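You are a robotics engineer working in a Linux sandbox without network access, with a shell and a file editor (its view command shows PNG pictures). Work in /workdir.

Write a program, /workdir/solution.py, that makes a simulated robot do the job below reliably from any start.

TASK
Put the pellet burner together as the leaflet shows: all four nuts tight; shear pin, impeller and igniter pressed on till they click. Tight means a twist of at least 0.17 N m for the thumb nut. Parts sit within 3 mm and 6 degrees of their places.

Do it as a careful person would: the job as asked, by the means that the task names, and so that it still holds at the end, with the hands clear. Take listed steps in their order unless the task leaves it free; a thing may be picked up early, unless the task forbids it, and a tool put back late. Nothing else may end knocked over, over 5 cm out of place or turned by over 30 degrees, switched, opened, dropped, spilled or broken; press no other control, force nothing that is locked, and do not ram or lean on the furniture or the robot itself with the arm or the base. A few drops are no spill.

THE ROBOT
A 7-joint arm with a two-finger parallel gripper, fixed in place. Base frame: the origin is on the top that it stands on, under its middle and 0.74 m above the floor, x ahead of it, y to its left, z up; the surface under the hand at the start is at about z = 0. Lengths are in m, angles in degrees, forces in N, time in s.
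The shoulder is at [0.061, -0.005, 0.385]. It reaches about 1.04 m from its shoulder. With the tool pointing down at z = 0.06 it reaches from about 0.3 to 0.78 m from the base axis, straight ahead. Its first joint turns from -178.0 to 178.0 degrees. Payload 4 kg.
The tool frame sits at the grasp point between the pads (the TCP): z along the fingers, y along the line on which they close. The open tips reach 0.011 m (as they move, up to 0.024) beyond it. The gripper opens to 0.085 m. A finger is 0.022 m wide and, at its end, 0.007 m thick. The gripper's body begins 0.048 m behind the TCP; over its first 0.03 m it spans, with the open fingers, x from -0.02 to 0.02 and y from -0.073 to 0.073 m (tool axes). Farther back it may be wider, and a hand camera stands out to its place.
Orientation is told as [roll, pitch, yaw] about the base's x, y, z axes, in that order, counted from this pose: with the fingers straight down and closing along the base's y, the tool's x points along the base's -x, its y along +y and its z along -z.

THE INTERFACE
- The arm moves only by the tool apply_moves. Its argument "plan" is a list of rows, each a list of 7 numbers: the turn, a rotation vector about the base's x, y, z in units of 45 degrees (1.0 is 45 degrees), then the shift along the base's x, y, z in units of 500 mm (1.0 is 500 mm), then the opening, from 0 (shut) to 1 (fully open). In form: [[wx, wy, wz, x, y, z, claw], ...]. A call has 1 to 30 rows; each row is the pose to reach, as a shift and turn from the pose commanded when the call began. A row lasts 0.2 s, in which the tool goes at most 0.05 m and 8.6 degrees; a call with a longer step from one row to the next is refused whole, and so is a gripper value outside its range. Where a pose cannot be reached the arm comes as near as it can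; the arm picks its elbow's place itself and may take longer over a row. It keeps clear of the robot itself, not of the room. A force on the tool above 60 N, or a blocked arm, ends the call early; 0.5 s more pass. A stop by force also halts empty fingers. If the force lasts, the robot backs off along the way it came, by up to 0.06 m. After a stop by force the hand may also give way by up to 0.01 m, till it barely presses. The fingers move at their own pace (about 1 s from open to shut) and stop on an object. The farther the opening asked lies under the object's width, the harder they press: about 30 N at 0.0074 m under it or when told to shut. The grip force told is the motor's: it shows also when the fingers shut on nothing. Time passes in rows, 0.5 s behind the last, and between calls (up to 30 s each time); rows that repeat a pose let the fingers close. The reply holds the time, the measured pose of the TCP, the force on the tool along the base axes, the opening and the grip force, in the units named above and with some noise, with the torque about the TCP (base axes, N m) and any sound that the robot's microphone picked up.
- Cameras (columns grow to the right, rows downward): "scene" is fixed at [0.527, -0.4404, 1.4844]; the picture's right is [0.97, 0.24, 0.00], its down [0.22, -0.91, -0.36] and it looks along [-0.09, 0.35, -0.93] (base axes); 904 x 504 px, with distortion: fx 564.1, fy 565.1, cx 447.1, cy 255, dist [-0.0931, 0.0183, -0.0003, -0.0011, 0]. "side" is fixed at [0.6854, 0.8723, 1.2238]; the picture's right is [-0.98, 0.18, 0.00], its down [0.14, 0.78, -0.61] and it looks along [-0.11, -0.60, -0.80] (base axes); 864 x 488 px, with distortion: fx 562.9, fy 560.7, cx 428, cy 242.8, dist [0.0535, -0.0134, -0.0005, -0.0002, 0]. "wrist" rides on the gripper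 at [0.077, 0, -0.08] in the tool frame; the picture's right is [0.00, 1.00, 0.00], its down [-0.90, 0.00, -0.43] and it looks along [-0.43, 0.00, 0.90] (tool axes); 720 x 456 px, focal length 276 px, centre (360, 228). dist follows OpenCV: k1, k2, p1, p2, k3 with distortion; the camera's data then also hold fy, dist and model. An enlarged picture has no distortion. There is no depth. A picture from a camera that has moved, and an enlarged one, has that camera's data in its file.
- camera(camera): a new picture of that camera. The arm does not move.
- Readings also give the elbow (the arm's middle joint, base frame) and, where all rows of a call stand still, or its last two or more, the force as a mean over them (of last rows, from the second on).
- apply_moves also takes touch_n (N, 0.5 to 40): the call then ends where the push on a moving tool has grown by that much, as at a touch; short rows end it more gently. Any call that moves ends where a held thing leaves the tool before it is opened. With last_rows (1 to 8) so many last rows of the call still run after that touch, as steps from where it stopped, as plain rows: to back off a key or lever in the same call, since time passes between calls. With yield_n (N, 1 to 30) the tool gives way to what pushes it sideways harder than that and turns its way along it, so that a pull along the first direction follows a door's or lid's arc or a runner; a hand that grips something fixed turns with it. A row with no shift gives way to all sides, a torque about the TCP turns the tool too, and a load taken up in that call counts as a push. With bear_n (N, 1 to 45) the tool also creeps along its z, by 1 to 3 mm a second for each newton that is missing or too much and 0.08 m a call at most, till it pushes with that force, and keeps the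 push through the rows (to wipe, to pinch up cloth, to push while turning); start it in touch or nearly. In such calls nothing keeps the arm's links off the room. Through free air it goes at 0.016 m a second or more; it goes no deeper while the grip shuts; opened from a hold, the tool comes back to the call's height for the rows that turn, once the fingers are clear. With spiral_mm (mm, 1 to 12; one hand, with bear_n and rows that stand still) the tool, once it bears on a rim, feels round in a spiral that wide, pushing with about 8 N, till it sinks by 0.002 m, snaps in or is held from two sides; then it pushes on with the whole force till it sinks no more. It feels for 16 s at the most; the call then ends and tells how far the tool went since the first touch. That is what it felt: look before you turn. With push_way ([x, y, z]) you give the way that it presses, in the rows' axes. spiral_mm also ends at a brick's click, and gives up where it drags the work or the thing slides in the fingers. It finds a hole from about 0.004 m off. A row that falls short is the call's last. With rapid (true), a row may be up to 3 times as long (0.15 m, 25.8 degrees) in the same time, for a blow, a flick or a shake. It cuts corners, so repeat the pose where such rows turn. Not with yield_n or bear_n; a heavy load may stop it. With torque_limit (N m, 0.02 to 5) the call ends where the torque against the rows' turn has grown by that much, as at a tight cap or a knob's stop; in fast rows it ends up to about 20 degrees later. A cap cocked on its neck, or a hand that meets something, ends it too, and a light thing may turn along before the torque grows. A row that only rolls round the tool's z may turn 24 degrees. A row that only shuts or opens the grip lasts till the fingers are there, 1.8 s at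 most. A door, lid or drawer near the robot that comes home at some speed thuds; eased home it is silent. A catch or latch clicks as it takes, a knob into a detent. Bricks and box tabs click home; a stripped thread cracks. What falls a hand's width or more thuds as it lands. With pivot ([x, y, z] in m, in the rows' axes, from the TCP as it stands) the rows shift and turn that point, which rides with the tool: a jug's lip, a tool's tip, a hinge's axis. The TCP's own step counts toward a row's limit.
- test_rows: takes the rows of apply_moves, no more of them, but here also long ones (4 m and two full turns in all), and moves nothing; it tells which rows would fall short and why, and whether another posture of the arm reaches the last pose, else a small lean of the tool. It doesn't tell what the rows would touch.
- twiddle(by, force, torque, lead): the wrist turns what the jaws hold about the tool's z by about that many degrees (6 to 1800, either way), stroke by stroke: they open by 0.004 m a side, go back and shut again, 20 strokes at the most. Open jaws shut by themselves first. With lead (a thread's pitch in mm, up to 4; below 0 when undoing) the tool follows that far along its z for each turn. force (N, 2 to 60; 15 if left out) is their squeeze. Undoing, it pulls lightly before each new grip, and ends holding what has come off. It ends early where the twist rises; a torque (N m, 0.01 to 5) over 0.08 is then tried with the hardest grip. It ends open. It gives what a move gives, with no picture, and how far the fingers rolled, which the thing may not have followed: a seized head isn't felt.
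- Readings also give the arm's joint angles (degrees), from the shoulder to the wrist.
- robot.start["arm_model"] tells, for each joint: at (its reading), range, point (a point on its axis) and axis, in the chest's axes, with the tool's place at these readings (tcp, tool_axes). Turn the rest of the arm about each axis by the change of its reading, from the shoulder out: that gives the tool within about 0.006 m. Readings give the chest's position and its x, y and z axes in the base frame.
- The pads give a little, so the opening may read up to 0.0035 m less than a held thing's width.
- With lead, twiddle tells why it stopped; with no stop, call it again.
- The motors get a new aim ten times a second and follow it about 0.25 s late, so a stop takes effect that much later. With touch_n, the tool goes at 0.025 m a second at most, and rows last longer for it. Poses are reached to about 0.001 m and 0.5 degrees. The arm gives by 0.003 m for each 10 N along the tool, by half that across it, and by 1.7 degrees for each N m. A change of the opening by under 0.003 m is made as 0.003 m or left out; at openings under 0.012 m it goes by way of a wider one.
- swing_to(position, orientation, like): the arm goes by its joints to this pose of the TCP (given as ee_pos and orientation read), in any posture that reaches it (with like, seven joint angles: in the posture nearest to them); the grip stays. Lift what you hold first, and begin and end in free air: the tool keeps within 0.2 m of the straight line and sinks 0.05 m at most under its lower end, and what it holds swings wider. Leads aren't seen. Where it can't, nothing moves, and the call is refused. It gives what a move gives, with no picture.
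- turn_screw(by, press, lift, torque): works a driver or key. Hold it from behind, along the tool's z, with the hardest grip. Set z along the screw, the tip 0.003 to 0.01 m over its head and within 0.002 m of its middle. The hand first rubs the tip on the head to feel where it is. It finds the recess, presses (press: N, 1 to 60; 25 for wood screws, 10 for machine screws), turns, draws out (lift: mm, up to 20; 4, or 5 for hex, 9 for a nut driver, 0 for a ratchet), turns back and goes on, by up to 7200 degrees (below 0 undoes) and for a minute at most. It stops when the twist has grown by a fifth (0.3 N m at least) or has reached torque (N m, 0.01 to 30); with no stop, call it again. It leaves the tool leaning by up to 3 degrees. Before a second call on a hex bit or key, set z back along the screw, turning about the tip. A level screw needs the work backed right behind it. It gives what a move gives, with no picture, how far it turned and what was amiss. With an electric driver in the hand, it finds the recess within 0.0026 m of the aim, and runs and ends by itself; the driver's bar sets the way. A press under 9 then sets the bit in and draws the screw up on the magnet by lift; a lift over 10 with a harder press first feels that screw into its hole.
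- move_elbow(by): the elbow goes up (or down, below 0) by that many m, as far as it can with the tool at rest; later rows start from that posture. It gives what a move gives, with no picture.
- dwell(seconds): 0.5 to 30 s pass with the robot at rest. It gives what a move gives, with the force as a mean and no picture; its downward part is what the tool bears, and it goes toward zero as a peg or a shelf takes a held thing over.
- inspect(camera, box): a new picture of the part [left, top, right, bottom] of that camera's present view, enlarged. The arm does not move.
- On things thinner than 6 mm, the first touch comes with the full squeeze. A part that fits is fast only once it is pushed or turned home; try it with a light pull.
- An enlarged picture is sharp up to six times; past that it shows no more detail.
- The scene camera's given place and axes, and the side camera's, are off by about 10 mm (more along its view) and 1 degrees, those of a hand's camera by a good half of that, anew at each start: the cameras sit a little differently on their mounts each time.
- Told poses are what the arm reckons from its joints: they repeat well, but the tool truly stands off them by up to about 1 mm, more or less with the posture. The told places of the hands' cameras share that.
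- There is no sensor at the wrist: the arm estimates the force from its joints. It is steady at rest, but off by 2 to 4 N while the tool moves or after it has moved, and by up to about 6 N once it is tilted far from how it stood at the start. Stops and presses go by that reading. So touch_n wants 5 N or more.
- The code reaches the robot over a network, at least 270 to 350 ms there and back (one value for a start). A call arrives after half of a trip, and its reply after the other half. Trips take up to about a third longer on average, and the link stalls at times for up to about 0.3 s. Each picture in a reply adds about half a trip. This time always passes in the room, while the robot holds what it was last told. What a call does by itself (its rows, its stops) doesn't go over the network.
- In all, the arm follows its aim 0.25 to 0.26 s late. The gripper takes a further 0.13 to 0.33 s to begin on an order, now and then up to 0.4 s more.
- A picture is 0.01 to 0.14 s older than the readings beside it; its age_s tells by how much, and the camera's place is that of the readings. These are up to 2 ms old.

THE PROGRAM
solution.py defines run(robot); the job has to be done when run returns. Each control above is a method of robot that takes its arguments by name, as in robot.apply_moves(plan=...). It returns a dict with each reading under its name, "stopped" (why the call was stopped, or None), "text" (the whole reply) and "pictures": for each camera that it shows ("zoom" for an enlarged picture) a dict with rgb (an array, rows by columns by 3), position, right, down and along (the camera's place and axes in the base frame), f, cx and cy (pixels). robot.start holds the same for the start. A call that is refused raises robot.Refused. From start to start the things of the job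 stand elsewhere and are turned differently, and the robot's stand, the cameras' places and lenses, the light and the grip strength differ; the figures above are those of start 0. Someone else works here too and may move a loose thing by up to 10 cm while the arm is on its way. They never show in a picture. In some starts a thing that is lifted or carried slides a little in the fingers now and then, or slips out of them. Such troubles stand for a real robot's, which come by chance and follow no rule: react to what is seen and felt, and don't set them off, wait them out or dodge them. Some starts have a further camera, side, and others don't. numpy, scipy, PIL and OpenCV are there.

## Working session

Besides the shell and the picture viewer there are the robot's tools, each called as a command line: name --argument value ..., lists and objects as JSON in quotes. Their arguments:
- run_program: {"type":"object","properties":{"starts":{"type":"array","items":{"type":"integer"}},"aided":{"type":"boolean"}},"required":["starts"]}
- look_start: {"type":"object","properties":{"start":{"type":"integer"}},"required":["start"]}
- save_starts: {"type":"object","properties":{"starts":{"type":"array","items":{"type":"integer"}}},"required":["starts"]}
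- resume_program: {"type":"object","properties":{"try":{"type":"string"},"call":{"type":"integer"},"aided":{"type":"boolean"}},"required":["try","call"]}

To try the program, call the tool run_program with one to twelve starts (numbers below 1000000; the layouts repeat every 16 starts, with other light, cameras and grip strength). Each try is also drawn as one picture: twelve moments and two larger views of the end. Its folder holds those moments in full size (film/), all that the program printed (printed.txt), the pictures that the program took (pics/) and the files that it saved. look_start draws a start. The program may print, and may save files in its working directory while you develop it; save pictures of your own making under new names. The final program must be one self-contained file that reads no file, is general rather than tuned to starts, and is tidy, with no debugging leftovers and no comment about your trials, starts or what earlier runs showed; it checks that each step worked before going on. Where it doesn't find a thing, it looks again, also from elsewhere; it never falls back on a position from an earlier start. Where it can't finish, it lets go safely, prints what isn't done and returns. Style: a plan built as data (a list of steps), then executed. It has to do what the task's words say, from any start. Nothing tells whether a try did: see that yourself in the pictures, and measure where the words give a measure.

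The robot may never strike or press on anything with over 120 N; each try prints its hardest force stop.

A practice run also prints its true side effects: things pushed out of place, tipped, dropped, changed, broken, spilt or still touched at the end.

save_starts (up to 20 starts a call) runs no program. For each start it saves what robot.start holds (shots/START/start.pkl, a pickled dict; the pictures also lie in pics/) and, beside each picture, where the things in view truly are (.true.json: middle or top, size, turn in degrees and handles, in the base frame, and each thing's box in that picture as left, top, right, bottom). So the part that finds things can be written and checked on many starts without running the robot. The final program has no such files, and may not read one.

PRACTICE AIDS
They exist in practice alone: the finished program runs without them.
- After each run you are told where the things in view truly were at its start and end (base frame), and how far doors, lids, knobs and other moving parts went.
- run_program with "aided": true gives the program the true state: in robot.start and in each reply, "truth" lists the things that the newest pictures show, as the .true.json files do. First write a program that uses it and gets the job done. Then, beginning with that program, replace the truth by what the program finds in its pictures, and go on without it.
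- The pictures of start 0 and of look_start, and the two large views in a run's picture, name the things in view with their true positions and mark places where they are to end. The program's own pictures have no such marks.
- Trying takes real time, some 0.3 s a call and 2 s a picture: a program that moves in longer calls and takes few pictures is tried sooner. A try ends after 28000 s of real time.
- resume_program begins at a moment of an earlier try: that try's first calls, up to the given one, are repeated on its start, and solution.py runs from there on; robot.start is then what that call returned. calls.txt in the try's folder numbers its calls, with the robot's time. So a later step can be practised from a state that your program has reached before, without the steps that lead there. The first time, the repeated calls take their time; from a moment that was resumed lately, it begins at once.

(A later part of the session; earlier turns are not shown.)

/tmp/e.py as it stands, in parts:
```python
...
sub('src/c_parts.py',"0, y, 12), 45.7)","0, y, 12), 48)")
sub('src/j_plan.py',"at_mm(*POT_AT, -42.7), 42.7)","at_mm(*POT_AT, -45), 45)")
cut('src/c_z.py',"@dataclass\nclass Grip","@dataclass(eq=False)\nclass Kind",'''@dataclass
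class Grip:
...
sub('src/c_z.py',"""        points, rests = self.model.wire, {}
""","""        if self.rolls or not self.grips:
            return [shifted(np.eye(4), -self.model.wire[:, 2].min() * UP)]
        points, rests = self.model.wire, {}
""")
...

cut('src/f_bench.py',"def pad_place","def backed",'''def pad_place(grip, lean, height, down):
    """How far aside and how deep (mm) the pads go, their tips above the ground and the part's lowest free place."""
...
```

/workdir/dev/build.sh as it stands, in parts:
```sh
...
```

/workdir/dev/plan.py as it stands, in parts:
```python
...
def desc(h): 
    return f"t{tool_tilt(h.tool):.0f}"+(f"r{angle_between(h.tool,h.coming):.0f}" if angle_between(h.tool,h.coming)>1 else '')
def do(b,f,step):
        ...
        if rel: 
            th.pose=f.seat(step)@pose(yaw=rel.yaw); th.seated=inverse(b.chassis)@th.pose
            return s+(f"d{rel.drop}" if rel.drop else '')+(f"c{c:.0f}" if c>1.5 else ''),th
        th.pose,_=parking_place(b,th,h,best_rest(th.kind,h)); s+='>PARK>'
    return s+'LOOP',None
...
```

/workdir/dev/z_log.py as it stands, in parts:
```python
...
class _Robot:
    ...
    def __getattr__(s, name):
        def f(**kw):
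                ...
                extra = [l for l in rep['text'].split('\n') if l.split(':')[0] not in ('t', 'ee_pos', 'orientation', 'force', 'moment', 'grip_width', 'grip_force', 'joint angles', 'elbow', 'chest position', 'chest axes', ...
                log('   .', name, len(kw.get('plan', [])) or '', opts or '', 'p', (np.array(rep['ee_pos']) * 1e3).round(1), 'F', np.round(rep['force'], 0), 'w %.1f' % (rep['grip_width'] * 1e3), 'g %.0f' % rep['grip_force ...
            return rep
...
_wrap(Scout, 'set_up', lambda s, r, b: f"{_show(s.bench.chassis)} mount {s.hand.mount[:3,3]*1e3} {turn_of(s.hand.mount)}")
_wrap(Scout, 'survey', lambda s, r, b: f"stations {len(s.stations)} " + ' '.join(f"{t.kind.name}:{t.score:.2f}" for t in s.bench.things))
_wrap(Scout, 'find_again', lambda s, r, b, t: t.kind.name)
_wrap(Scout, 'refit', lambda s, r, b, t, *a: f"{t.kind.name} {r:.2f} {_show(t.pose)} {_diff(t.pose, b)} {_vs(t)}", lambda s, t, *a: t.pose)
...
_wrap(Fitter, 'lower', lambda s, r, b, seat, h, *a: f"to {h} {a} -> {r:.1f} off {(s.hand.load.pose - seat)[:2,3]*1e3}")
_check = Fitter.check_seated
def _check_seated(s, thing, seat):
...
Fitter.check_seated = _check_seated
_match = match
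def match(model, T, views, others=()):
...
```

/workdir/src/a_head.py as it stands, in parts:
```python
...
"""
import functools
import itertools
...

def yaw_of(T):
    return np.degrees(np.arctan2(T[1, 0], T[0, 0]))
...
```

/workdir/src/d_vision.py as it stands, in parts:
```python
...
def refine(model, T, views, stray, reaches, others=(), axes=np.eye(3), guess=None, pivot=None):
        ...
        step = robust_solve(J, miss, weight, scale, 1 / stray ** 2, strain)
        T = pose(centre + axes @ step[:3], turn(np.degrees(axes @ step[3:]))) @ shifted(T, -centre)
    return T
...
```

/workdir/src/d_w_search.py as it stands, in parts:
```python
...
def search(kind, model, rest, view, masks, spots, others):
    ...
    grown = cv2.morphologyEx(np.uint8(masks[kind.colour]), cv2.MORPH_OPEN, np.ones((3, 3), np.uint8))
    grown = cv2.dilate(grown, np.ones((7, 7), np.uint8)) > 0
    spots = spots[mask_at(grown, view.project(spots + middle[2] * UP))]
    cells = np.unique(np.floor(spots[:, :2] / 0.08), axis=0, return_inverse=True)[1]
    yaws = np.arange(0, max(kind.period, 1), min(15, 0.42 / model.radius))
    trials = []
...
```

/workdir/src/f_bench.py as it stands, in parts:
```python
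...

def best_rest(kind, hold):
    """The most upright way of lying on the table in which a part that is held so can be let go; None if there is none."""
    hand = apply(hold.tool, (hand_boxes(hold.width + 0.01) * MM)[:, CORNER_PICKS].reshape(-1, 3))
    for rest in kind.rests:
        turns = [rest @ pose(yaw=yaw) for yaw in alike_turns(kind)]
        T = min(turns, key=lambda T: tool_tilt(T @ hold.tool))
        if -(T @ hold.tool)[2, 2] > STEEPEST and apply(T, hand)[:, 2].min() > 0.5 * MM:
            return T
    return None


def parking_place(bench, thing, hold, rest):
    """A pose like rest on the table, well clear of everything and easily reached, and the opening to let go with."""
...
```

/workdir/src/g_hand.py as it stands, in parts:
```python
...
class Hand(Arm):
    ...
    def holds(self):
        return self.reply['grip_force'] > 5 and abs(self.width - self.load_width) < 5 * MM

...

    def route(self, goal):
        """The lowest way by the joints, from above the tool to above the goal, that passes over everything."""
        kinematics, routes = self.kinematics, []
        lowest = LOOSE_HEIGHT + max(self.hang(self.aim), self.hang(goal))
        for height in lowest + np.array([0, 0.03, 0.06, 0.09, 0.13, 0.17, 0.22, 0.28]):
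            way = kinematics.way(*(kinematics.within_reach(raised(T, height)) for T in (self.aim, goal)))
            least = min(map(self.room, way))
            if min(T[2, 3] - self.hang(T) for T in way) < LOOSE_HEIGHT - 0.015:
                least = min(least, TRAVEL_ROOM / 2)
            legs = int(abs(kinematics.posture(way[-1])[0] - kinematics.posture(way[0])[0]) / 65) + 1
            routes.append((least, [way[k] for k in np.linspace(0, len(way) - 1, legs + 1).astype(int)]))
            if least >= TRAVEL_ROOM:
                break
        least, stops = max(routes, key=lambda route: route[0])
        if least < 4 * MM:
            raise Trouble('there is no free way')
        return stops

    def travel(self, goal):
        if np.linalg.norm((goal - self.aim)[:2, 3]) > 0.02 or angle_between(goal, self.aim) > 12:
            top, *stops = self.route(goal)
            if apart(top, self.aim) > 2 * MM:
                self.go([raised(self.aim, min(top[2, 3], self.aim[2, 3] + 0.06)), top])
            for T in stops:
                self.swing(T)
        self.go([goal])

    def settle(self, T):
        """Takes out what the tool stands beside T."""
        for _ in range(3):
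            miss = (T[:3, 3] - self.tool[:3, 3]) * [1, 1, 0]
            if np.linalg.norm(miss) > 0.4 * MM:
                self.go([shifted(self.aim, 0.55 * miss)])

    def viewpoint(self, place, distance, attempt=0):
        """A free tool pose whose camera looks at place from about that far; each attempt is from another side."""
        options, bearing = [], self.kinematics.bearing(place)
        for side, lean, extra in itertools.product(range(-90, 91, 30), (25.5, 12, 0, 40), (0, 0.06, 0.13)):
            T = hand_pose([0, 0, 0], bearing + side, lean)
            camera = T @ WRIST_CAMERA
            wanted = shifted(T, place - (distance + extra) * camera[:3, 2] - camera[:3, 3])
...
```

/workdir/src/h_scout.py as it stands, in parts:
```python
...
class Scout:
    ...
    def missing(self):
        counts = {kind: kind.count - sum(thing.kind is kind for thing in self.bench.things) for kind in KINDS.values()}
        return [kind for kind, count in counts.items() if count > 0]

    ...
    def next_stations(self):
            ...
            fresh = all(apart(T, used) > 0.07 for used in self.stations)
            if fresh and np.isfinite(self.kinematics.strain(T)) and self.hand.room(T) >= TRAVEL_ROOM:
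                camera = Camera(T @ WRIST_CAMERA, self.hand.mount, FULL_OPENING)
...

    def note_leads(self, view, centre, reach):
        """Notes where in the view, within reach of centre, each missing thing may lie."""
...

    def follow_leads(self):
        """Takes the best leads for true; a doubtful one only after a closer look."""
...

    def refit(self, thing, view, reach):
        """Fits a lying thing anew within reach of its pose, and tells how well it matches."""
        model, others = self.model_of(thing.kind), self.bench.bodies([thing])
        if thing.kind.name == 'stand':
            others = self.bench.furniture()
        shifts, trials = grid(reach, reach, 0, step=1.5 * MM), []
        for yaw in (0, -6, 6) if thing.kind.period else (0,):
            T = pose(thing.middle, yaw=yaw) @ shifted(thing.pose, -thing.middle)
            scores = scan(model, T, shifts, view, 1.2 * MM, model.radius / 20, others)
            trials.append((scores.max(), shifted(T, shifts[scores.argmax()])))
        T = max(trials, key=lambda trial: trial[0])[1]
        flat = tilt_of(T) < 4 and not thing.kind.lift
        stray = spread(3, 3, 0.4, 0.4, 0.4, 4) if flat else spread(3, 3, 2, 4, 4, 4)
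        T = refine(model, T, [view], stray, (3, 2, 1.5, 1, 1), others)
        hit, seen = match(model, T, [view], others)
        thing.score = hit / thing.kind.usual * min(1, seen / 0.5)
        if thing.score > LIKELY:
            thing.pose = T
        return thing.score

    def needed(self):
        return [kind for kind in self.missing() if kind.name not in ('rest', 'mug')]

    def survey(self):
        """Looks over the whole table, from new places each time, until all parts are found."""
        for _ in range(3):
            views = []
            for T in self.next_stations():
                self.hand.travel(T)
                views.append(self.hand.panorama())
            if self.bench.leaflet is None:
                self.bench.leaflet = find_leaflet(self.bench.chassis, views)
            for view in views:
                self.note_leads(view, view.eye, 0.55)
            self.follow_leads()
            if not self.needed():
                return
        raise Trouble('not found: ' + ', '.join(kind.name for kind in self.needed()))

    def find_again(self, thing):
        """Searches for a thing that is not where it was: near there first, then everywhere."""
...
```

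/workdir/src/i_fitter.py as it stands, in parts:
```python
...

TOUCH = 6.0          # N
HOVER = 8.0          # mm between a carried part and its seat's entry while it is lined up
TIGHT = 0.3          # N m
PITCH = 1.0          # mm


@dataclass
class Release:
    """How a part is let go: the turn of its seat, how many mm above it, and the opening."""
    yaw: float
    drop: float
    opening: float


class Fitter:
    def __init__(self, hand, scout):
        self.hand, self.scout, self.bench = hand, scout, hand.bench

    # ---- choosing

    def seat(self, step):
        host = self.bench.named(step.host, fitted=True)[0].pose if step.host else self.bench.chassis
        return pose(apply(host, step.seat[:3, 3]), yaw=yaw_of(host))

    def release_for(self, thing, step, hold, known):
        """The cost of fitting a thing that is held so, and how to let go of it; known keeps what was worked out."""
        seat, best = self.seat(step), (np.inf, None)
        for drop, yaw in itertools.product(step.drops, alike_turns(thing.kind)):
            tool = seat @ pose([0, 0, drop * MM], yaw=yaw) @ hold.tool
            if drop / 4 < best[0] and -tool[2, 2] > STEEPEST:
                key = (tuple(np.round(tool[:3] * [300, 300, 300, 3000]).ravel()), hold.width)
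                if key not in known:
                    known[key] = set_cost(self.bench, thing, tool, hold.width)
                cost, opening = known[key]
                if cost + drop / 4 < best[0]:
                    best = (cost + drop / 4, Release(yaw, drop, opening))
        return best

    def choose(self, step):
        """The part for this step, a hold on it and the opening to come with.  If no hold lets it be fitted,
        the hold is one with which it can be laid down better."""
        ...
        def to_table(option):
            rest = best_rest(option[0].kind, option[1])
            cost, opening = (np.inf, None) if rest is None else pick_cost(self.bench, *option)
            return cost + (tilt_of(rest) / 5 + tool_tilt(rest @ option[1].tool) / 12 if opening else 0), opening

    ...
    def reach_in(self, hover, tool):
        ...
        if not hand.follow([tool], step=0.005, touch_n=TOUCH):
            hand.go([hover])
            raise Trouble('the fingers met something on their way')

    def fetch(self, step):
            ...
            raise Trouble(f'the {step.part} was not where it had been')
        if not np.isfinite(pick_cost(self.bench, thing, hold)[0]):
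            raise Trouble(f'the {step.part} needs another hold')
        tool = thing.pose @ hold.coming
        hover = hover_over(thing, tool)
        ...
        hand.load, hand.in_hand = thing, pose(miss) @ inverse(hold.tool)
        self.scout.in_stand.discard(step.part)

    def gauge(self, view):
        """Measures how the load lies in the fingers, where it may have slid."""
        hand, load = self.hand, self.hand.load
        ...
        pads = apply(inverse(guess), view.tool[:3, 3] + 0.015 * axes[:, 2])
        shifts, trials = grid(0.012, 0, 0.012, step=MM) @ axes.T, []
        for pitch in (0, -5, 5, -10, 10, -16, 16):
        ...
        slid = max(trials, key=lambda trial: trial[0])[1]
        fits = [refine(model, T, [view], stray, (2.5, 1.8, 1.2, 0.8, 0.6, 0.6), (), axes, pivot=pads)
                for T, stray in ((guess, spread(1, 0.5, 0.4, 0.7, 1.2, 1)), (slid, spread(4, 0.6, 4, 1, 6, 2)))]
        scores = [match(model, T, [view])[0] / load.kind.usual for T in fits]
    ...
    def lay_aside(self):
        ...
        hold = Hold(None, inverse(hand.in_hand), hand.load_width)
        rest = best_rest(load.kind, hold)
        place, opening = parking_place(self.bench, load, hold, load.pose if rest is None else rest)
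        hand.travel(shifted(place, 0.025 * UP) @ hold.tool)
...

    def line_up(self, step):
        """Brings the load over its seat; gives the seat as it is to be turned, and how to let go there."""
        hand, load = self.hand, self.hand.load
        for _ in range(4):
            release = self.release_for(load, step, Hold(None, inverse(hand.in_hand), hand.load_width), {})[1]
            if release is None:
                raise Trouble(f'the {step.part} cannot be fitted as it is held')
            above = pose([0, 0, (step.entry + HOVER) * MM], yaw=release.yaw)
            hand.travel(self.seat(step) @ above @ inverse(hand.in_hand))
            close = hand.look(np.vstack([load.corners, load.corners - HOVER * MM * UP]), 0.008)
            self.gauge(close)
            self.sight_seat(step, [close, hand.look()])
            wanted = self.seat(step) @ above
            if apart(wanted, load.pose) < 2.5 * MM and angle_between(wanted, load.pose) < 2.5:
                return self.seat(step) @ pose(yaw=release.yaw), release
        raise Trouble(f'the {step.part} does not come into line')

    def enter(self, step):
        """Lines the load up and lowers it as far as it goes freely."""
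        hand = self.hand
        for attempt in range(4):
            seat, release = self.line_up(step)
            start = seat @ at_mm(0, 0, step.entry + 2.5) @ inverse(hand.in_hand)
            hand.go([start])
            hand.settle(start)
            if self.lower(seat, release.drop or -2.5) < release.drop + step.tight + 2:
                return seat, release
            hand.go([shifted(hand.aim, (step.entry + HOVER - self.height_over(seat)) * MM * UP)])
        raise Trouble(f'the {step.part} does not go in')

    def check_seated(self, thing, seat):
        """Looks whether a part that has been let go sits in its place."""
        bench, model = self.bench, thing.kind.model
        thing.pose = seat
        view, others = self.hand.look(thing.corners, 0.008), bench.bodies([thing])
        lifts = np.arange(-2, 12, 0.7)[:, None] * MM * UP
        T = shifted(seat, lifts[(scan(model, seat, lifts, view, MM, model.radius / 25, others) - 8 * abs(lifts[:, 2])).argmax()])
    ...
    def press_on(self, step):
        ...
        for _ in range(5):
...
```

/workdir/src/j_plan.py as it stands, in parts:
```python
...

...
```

```bash
cd /workdir/dev; export PYTHONPATH=/workdir/dev; python /tmp/e.py; cat > /tmp/e2.py <<'E'
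from sub import *
sub('src/a_head.py',"def yaw_of",'''def turned(T, vector, about):
    return pose(about, turn(vector)) @ shifted(T, -about)


def yaw_of''')
sub('src/d_vision.py',"T = pose(centre + axes @ step[:3], turn(np.degrees(axes @ step[3:]))) @ shifted(T, -centre)","T = shifted(turned(T, np.degrees(axes @ step[3:]), centre), axes @ step[:3])")
sub('src/c_z.py',"""        if self.rolls or not self.grips:
            return [shifted(np.eye(4), -self.model.wire[:, 2].min() * UP)]
""","""        if not self.grips:
            return [np.eye(4)]
        if self.rolls:
            return [pose(-self.model.wire[:, 2].min() * UP, turn([roll, 0, 0])) for roll in (0, 30, -30, 60, -60, 90)]
""")
cut('src/f_bench.py',"def best_rest","def parking_place",'''def best_rest(kind, hold):
    """The most upright way of lying in which a part that is held so can be let go, and its tilt; None if there is none."""
    hand = apply(hold.tool, (hand_boxes(hold.width + 0.01) * MM)[:, CORNER_PICKS].reshape(-1, 3))
    for rest in kind.rests:
        T = min((rest @ alike for alike in kind.alike), key=lambda T: tool_tilt(T @ hold.tool))
        if -(T @ hold.tool)[2, 2] > STEEPEST and apply(T, hand)[:, 2].min() > 0.5 * MM:
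            return T, tilt_of(rest)
    return None, np.inf


''')
# search
sub('src/d_w_search.py',"""    grown = cv2.dilate(grown, np.ones((7, 7), np.uint8)) > 0
    spots = spots[mask_at(grown, view.project(spots + middle[2] * UP))]
""","""    grown = cv2.dilate(grown, np.ones((7 + 6 * (tilt_of(rest) > 1),) * 2, np.uint8)) > 0
    spots = spots[mask_at(grown, view.project(spots + middle[2] * UP))]
""")
sub('src/d_w_search.py',"yaws = np.arange(0, max(kind.period, 1), min(15, 0.42 / model.radius))","yaws = np.arange(0, max(kind.period, 1) if abs(rest[2, 2]) > 0.99 else 360, min(15, 0.42 / model.radius))")
sub('src/d_w_search.py',"cells = np.unique(np.floor(spots[:, :2] / 0.08)","cells = np.unique(np.floor(spots / [0.08, 0.08, 0.05])")

# hand
sub('src/g_hand.py',"abs(self.width - self.load_width) < 5 * MM","-5 * MM < self.width - self.load_width < 9 * MM")
cut('src/g_hand.py',"    def route","    def settle",'''    def route(self, goal):
        """The lowest way by the joints, from above the tool to above the goal, that passes over everything."""
        kinematics, routes = self.kinematics, []
        lowest = LOOSE_HEIGHT + max(self.hang(self.aim), self.hang(goal))
        for outward, height in itertools.product((0, 0.1), lowest + np.array([0, 0.03, 0.06, 0.09, 0.13, 0.17, 0.22, 0.28])):
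            ends = [shifted(raised(T, height), outward * heading(kinematics.bearing(T[:3, 3]))) for T in (self.aim, goal)]
            way = kinematics.way(*map(kinematics.within_reach, ends))
            least = min(map(self.room, way))
            if outward or min(T[2, 3] - self.hang(T) for T in way) < LOOSE_HEIGHT - 0.015:
                least = min(least, TRAVEL_ROOM / 2)
            legs = int(abs(kinematics.posture(way[-1])[0] - kinematics.posture(way[0])[0]) / 65) + 1
            routes.append((least, [way[k] for k in np.linspace(0, len(way) - 1, legs + 1).astype(int)]))
            if least >= (TRAVEL_ROOM / 2 if outward else TRAVEL_ROOM):
                break
        least, stops = max(routes, key=lambda route: route[0])
        if least < 4 * MM:
            raise Trouble('there is no free way')
        return stops

    def travel(self, goal, **options):
        """Goes up, over and down to the goal; the options hold for the way down."""
        if np.linalg.norm((goal - self.aim)[:2, 3]) > 0.02 or angle_between(goal, self.aim) > 12:
            top, *stops = self.route(goal)
            if apart(top, self.aim) > 2 * MM:
                self.go([raised(self.aim, min(top[2, 3], self.aim[2, 3] + 0.06)), top])
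            for T in stops:
                self.swing(T)
            if apart(self.aim, goal) > 0.04 and self.aim[2, 3] > goal[2, 3] + 0.035:
                self.go([shifted(goal, 0.035 * UP)])
        self.go([goal], **options)

    def lift_off(self):
        """Lifts the load clear of where it lay; from under the robot's plate it is drawn out sideways."""
        rises = [z * UP for z in np.arange(0.008, 0.11, 0.015)]
        if min(gap(bounds(self.load.kind.model), shifted(self.load.pose, rise), [(BASE, np.eye(4))], 0.01) for rise in rises) > 5 * MM:
            return self.go([shifted(self.aim, 0.05 * UP)])

        def room(aside):
            poses = [shifted(self.aim, aside + rise) for rise in rises]
            reached = np.isfinite(self.kinematics.strain(poses[0]))
            return min(map(self.room, poses[1:])) + self.room(poses[0]) + self.room(between(self.aim, poses[0], 0.6)) + reached

        aside = max((length * heading(angle) for length in (0.03, 0.06) for angle in range(0, 360, 30)), key=room)
        self.go([shifted(self.aim, rises[0]), shifted(self.aim, rises[0] + aside), shifted(self.aim, rises[3] + aside)], step=0.015)

''')

# scout
sub('src/h_scout.py',"return [kind for kind, count in counts.items() if count > 0]","return [kind for kind, count in counts.items() if count > 0 and kind.name not in self.in_stand]")
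sub('src/h_scout.py',"if fresh and np.isfinite(self.kinematics.strain(T)) and self.hand.room(T) >= TRAVEL_ROOM:","at_ease = np.isfinite(self.kinematics.strain(T)) and self.kinematics.posture(T)[1] > -12\n            if fresh and at_ease and self.hand.room(T) >= TRAVEL_ROOM:")
cut('src/h_scout.py',"    def note_leads","    def follow_leads",'''    def note_leads(self, view, centre, reach, fallen):
        """Notes where in the view, within reach of centre, each missing thing may lie; if it may have fallen,
        then also on its side or on the chassis."""
        bench, others = self.bench, self.bench.bodies()

        def shown(spots, cover):
            spots = spots[view.inside(view.project(spots), 5)]
            return spots[~mask_at(view.covered(cover + [view.fingers]), view.project(spots + 0.015 * UP))]

        spots = shown(bench.spots(0.004), others)
        if len(spots) < 100:
            return
        masks = colour_masks(view, spots[::len(spots) // 500 + 1])
        if fallen:
            spots = np.vstack([spots, shown(apply(bench.chassis, grid(0.18, 0.097, 0, step=0.004)), others[1:])])
        spots = spots[np.linalg.norm((spots - centre)[:, :2], axis=1) < reach]
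        for kind in self.missing():
            rests = [shifted(kind.rests[0], 3 * MM * UP)] if kind.rolls else kind.rests if fallen else kind.rests[:1]
            for rest in rests:
                found = search(kind, self.model_of(kind), rest, view, masks, spots, others)
                self.leads += [Thing(kind, T, score - tilt_of(rest) / 2000) for score, T in found if score > POSSIBLE]

''')
cut('src/h_scout.py',"    def refit",None,'''    def refit(self, thing, view, reach):
        """Fits a lying thing anew within reach of its pose, and tells how well it matches."""
        kind, model = thing.kind, self.model_of(thing.kind)
        others = self.bench.furniture() if kind.name == 'stand' else self.bench.bodies([thing])
        flat = abs(thing.pose[2, 2]) > 0.997 and not kind.rolls
        shifts, trials = grid(reach, reach, 0, step=1.5 * MM), []
        for roll in range(0, 360, 20) if kind.rolls else (0,):
            rolled = thing.pose @ pose(rotation=turn([roll, 0, 0]))
            turns = [turned(rolled, yaw * UP, thing.middle) for yaw in ((0, -4, 4, -8, 8) if kind.period or not flat else (0,))]
            scores = np.array([scan(model, T, shifts, view, 1.2 * MM, model.radius / 20, others) for T in turns])
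            best, shift = np.unravel_index(scores.argmax(), scores.shape)
            trials.append((scores.max(), shifted(turns[best], shifts[shift])))
        stray = spread(3, 3, 0.4, 0.4, 0.4, 4) if flat else spread(3, 3, 2, 4 + 8 * kind.rolls, 4, 4)
        fits = []
        for _, T in sorted(trials, key=lambda trial: -trial[0])[:6]:
            T = refine(model, T, [view], stray, (3, 2, 1.5, 1, 1), others, turn(yaw_of(T) * UP))
            hit, seen = match(model, T, [view], others)
            fits.append((hit / kind.usual * min(1, seen / 0.5), T))
        thing.score, T = max(fits, key=lambda fit: fit[0])
        if thing.score > LIKELY:
            thing.pose = T
        return thing.score

    def needed(self):
        return [kind for kind in self.missing() if kind.name not in ('rest', 'mug')]

    def survey(self, fallen=False):
        """Looks over the whole table, from new places each time, until all parts are found."""
        self.stations = []
        for attempt in range(3):
            views = []
            for T in self.next_stations():
                with contextlib.suppress(Trouble):
                    self.hand.travel(T)
                    views.append(self.hand.panorama())
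            if self.bench.leaflet is None and views:
                self.bench.leaflet = find_leaflet(self.bench.chassis, views)
            for view in views:
                self.note_leads(view, view.eye, 0.55, fallen or attempt == 2)
            self.follow_leads()
            if not self.needed():
                return
        raise Trouble('not found: ' + ', '.join(kind.name for kind in self.needed()))

    def forget(self, thing):
        """Gives a thing up for lost, with the stand and all in it if it is one of these."""
        names = self.in_stand | {'stand'}
        lost = [other for other in self.bench.things if other.kind.name in names] if thing.kind.name in names else [thing]
        self.bench.things = [other for other in self.bench.things if other not in lost]

    def look_round(self, place):
        """Finds anew what is missing or has been moved: round this place first, then everywhere."""
        place = place * [1, 1, 0]
        for attempt in range(2):
            self.hand.travel(self.hand.viewpoint(place, 0.36, attempt))
            view = self.hand.panorama()
            for thing in self.bench.loose():
                near = np.linalg.norm((thing.middle - place)[:2]) < 0.22 and thing.kind.name not in self.in_stand
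                shown = view.sees(thing.corners, self.bench.bodies([thing])).mean() > 0.8
                if near and shown and self.refit(Thing(thing.kind, thing.pose), view, 2 * MM, [thing]) < LIKELY:
                    self.forget(thing)
            self.note_leads(view, place, 0.3, True)
            self.follow_leads()
            if not self.needed():
                return
        self.survey(True)

    def find_again(self, thing):
        self.forget(thing)
        self.look_round(thing.middle)
''')
sub('src/h_scout.py',"if near and shown and self.refit(Thing(thing.kind, thing.pose), view, 2 * MM, [thing]) < LIKELY:","if near and shown and self.refit(thing, view, 4 * MM) < LIKELY:")
sub('src/a_head.py',"import functools","import contextlib\nimport functools")

# fitter
cut('src/i_fitter.py',"TOUCH = ","    def choose",'''TOUCH = 6.0                # N
PRESSES = (14, 24, 34)     # N, tried in turn on a part that has to click
HOVER = 8.0                # mm between a carried part and its seat's entry while it is lined up
TIGHT = 0.3                # N m
PITCH = 1.0                # mm


@dataclass
class Release:
    """How a part is let go: its turn in the seat, how many mm above it, and the opening."""
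    turn: np.ndarray
    drop: float
    opening: float


class Fitter:
    def __init__(self, hand, scout):
        self.hand, self.scout, self.bench = hand, scout, hand.bench

    # ---- choosing

    def seat(self, step):
        host = self.bench.named(step.host, fitted=True)[0].pose if step.host else self.bench.chassis
        return pose(host[:3, 3], yaw=yaw_of(host)) @ step.seat

    def release_for(self, thing, step, hold, known):
        """The cost of fitting a thing that is held so, and how to let go of it; known keeps what was worked out."""
        seat, best = self.seat(step), (np.inf, None)
        for drop, alike in itertools.product(step.drops, thing.kind.alike):
            tool, fall = shifted(seat, drop * MM * UP) @ alike @ hold.tool, 2 * drop / max(4, *step.drops)
            if fall < best[0] and -tool[2, 2] > STEEPEST:
                key = (tuple(np.round(tool[:3] * [300, 300, 300, 3000]).ravel()), hold.width)
                if key not in known:
                    known[key] = set_cost(self.bench, thing, tool, hold.width)
                cost, opening = known[key]
                if cost + fall < best[0]:
                    best = (cost + fall, Release(alike, drop, opening))
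        return best

''')
sub('src/i_fitter.py',"""            rest = best_rest(option[0].kind, option[1])
""","""            rest, tilt = best_rest(option[0].kind, option[1])
""")
sub('src/i_fitter.py',"(tilt_of(rest) / 5 +","(tilt / 5 +")
sub('src/i_fitter.py',"rest = best_rest(load.kind, hold)\n","rest = best_rest(load.kind, hold)[0]\n")
sub('src/i_fitter.py',"""            hand.go([hover])
            raise Trouble('the fingers met""","""            hand.go([hover])
            self.scout.look_round(tool[:3, 3])
            raise Trouble('the fingers met""")
sub('src/i_fitter.py',"""        if not np.isfinite(pick_cost(self.bench, thing, hold)[0]):
            raise Trouble(f'the {step.part} needs another hold')
""","""        cost, opening = pick_cost(self.bench, thing, hold, 0.2 * MM)
        if not np.isfinite(cost):
            raise Trouble(f'the {step.part} needs another hold')
        if abs(opening - hand.opening) > MM:
            hand.grip(opening)
""")
sub('src/i_fitter.py',"""        self.scout.in_stand.discard(step.part)
""","""        self.scout.in_stand.discard(step.part)
        hand.lift_off()
        self.gauge(hand.look(thing.corners, 0.015))
""")
cut('src/i_fitter.py',"        shifts, trials = grid(0.012","        fits = [refine",'''        shifts, slid = grid(0.012, 0, 0.012, step=MM) @ axes.T, guess
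        for axis, angles in ((1, (5, 10, 16)), (0, (3, 6, 12, 18)), (2, (3, 6))):
            trials = []
            for angle in (0, *angles, *np.negative(angles)):
                T = turned(slid, angle * axes[:, axis], apply(slid, pads))
                scores = scan(model, T, shifts, view, MM, model.radius / 25, ()) - 4 * np.linalg.norm(shifts, axis=1)
                trials.append((scores.max() - abs(angle) / 400, shifted(T, shifts[scores.argmax()])))
            slid = max(trials, key=lambda trial: trial[0])[1]
''')
sub('src/i_fitter.py',"(slid, spread(4, 0.6, 4, 1, 6, 2))","(slid, spread(4, 1, 4, 2, 6, 2))")
cut('src/i_fitter.py',"    def line_up",None,'''    def line_up(self, step):
        """Brings the load over its seat; gives its pose there, and how to let go of it."""
        hand, load = self.hand, self.hand.load
        for _ in range(4):
            release = self.release_for(load, step, Hold(None, inverse(hand.in_hand), hand.load_width), {})[1]
            if release is None:
                raise Trouble(f'the {step.part} cannot be fitted as it is held')
            above = at_mm(0, 0, step.entry + HOVER) @ release.turn
            hand.travel(self.seat(step) @ above @ inverse(hand.in_hand), touch_n=TOUCH + 3)
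            close = hand.look(np.vstack([load.corners, load.corners - HOVER * MM * UP]), 0.008)
            self.gauge(close)
            self.sight_seat(step, [close, hand.look()])
            wanted = self.seat(step) @ above
            if apart(wanted, load.pose) < 2.5 * MM and angle_between(wanted, load.pose) < 2.5:
                return self.seat(step) @ release.turn, release
        raise Trouble(f'the {step.part} does not come into line')

    def enter(self, step):
        """Lines the load up and lowers it as far as it goes freely; on a rim it feels round for the way in."""
        hand = self.hand
        for attempt in range(4):
            seat, release = self.line_up(step)
            start = shifted(seat, (max(step.entry, release.drop) + 2.5) * MM * UP) @ inverse(hand.in_hand)
            hand.go([start])
            hand.settle(start)
            bottom, low_enough = release.drop or -2.5, release.drop + step.tight + 2
            if self.lower(seat, bottom) > low_enough and attempt and not step.part == 'auger':
                hand.send([hand.aim] * 2, bear_n=8, spiral_mm=3, push_way=[0, 0, -1])
                self.lower(seat, bottom)
            if self.height_over(seat) <= low_enough:
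                return seat, release
            hand.go([shifted(hand.aim, (step.entry + HOVER - self.height_over(seat)) * MM * UP)], step=0.01)
        raise Trouble(f'the {step.part} does not go in')

    def sits(self, thing, seat):
        """Whether a look from here shows a part that has been let go in its place."""
        model, thing.pose = thing.kind.model, seat
        view, others = self.hand.look(thing.corners, 0.008), self.bench.bodies([thing])
        lifts = np.arange(-2, 12, 0.7)[:, None] * MM * UP
        T = shifted(seat, lifts[(scan(model, seat, lifts, view, MM, model.radius / 25, others) - 8 * abs(lifts[:, 2])).argmax()])
        thing.pose = T = refine(model, T, [view], spread(0.7, 0.7, 1.5, 1, 1, 2), (2.5, 1.8, 1.2, 0.8, 0.8), others)
        thing.score = match(model, T, [view], others)[0] / thing.kind.usual
        return thing.score > 0.45 and apart(T, seat) < 2.8 * MM and angle_between(T, seat) < 5.5

    def check_seated(self, thing, seat):
        for attempt in range(3):
            if attempt:
                self.hand.travel(self.hand.viewpoint(seat[:3, 3], 0.22, attempt))
            if self.sits(thing, seat):
                level = turned(seat, turn_of(thing.pose @ inverse(seat)) * UP, seat[:3, 3])
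                thing.pose = shifted(level, (thing.pose - seat)[:3, 3] * [1, 1, 0])
                thing.seated = inverse(self.bench.chassis) @ thing.pose
                return
        raise Trouble(f'the {thing.kind.name} does not sit in its place')

    # ---- the plan's actions

    def set_down(self, step):
        seat, release = self.enter(step)
        self.check_seated(self.let_go(release.opening), seat)

    def press_on(self, step):
        hand = self.hand
        hand.heard = ''
        seat, release = self.enter(step)
        for force in PRESSES:
            if 'click' not in hand.heard:
                self.lower(seat, -3 - 0.35 * force, force, 0.0015)
        if 'click' not in hand.heard:
            raise Trouble(f'the {step.part} does not click')
        self.check_seated(self.let_go(release.opening), seat)

    def screw_on(self, step):
        hand, kinematics = self.hand, self.hand.kinematics
        seat, release = self.enter(step)
        head = seat[:3, 3] + (self.height_over(seat) + 9.4) * MM * UP + tip_reach(hand.load_width) * UP
        nut = self.let_go(release.opening, 0.03)
        leans = (hand_pose(head, kinematics.bearing(head), -lean) for lean in np.arange(0, 8, 0.5))
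        tool = next(T for T in leans if kinematics.stretch(shifted(T, -step.tight * MM * UP)) > NEAREST)
        hand.go([backed(tool, 0.03)])
        self.reach_in(backed(tool, 0.03), tool)
        hand.heard = ''
        for _ in range(6):
            hand.call('twiddle', by=1800, force=15, torque=TIGHT, lead=PITCH)
            if hand.stopped:
                break
        hand.opening = release.opening
        hand.go([backed(hand.aim, 0.02)])
        if 'torque asked' not in hand.heard:
            raise Trouble('the nut does not come tight')
        self.check_seated(nut, seat)
''')
sub('src/j_plan.py',"drops: tuple = (0,)     #","drops: tuple = (0,)     #")
sub('src/j_plan.py',"drops=(4, 5.5, 7, 8.5, 10))","drops=(0, 4, 6, 8, 10, 12, 14))")
sub('src/j_plan.py',"Step('pin', 'press_on', at_mm(43, 0, 6), 18.1, 'motor', tight=7)","Step('pin', 'press_on', at_mm(0, 0, -12.2), 18.1, 'auger', tight=7)")
sub('src/j_plan.py',"range(5):","range(8):")
sub('dev/plan.py',"f.seat(step)@pose(yaw=rel.yaw)","f.seat(step)@rel.turn")
sub('dev/plan.py',"best_rest(th.kind,h))","best_rest(th.kind,h)[0])")
sub('dev/plan.py','return f"t{tool_tilt(h.tool):.0f}"','return f"t{tool_tilt(h.tool):.0f}"+("P" if abs(h.width-0.026)<1e-4 else "")')
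E
python /tmp/e2.py; timeout 550 python plan.py
```

```text
Traceback (most recent call last):
  File "/workdir/dev/plan.py", line 1, in <module>
    from lib import *
  File "/workdir/dev/lib.py", line 2, in <module>
    for f in sorted(glob.glob('/workdir/src/[a-y]_*.py')): exec(compile(open(f).read(),f,'exec'))
                                                           ~~~~^^^^^^^^^^^^^^^^^^^^^^^^^^^^^^^^^^
  File "/workdir/src/a_head.py", line 11, in <module>
    import cv2
ModuleNotFoundError: No module named 'cv2'
```

```bash
cd /workdir/dev; cat > ed.sh <<'E'
#!/bin/bash
# runs an edit script from stdin
cd /workdir/dev; (echo "from sub import *"; cat) | python -
E
chmod +x ed.sh; timeout 570 python plan.py
```

```text
0 62s fan:t0 pot:t5 gua:t0 nut:t0 nut:t0 nut:t0 nut:t12r18 bea:t0 mot:t0 aug:t0d12c2 imp:t5 pin:t5 cov:t35 ign:t8 spr:t16 fun:t20o5
1 16s fan:t8 pot:t12 gua:t12 nut:t0 nut:t0 nut:t0 nut:t8 bea:t12 mot:t12 aug:t10Pd4 imp:t2 pin:t12 cov:t12 ign:t0 spr:t2 fun:t5
2 21s fan:t12 pot:t0 gua:t25 nut:t0 nut:t0 nut:t0 nut:t8 bea:t16r12 mot:t25 aug:t12d10c2 imp:t8 pin:t25 cov:t5 ign:t0 spr:t0 fun:t0
3 28s fan:t25 pot:t0 gua:t5 nut:t5 nut:t5 nut:t12 nut:t16 bea:t8 mot:t16 aug:t0P imp:t2 pin:t8 cov:t5 ign:t0 spr:t2 fun:t0
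4 42s fan:t20r6 pot:t5 gua:t12 nut:t2 nut:t0 nut:t5 nut:t25 bea:t12 mot:t8 aug:t0P>PARK>t25r6d12c2 imp:t12 pin:t12c2 cov:t12 ign:t0 spr:t0 fun:t5
5 20s fan:t12 pot:t5 gua:t8 nut:t0 nut:t0 nut:t0 nut:t12 bea:t12 mot:t8 aug:t10Pd4 imp:t2 pin:t30 cov:t8 ign:t0 spr:t2 fun:t5
6 49s fan:t0 pot:t5 gua:t35c2 nut:t0 nut:t0 nut:t12 nut:t20r6o5 bea:t0 mot:t0 aug:t0P imp:t0 pin:t12 cov:t40 ign:t8 spr:t5 fun:t5
7 26s fan:t2 pot:t5 gua:t8 nut:t2 nut:t0 nut:t12 nut:t25 bea:t12 mot:t12 aug:t10Pd4 imp:t2 pin:t12c2 cov:t12 ign:t0 spr:t2 fun:t5
8 27s fan:t20 pot:t5 gua:t5 nut:t5 nut:t0 nut:t0 nut:t12 bea:NONE mot:t16 aug:t30P>PARK>t10Pd4c2 imp:t12 pin:t35 cov:t12 ign:t0 spr:t0 fun:t8
9 59s fan:t5 pot:t5 gua:t8 nut:t2 nut:t0 nut:t20 nut:t20r18>PARK>t8 bea:t12 mot:t16 aug:t10Pd4c2 imp:t2 pin:t30 cov:t12 ign:t0 spr:t2 fun:t5
10 41s fan:t30 pot:t12 gua:t55>PARK>t40 nut:t0 nut:t0 nut:t0 nut:t2 bea:t5 mot:t12 aug:t0P imp:t45 pin:t0 cov:t12 ign:t0 spr:t12 fun:t0
11 45s fan:t8 pot:t2 gua:t12 nut:t0 nut:t0 nut:t0 nut:t25 bea:t2 mot:t12 aug:t0P imp:t16 pin:t12 cov:t0 ign:t5 spr:t35 fun:t0
12 36s fan:t20 pot:t12 gua:t0 nut:t0 nut:t16 nut:t20 nut:t20 bea:t0 mot:t12c2 aug:t0P imp:t2 pin:t2 cov:t5 ign:t5 spr:t5 fun:t0
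13 34s fan:t12 pot:t0 gua:t20 nut:t0 nut:t0 nut:t5 nut:t16 bea:t5 mot:t12 aug:t0P imp:t0 pin:t5 cov:t2 ign:t0 spr:t16 fun:t0
14 28s fan:t0 pot:t0 gua:t8 nut:t0 nut:t5 nut:t8 nut:t12 bea:t16 mot:t12 aug:t0P imp:t16 pin:t8 cov:t0 ign:t0 spr:t16 fun:t0
15 27s fan:t2 pot:t0 gua:t8 nut:t0 nut:t0 nut:t8 nut:t12 bea:t5 mot:t12 aug:t0P imp:t25 pin:t5 cov:t0 ign:t0 spr:t0 fun:t0
```

```bash
cd /workdir; echo "PLAN = [s for s in PLAN if s.part not in ('nut', 'fan', 'guard')]" > dev/z_short.py; dev/ed.sh <<'E'
sub('dev/z_log.py',"""_wrap(Scout, 'survey', lambda s, r, b: ""","""_wrap(Scout, 'survey', lambda s, r, b, *a: """)
sub('dev/z_log.py',"_wrap(Scout, 'find_again', lambda s, r, b, t: t.kind.name)","_wrap(Scout, 'look_round', lambda s, r, b, t: str(t*1e3))")
cut('dev/z_log.py',"_check = Fitter","_match = match","""_wrap(Fitter, 'sits', lambda s, r, b, t, seat: f"{t.kind.name} {r} {t.score:.2f} {_show(inverse(s.bench.chassis) @ t.pose)} {_diff(t.pose, seat)} {_vs(t)}")
""")
sub('dev/z_log.py',"'STOP ' + str(rep['stopped']) if rep['stopped'] else '', ' | '.join(extra)[:400])","'STOP' if rep['stopped'] else '', ' | '.join(extra).replace('; the commanded pose now lies on the row\\'s line, as far along as the tool got', '').replace('the force on the tool changed by as much as was asked', 'touch')[:600])")
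E
dev/build.sh dev/z_log.py dev/z_short.py
```

```text
1917 solution.py
```

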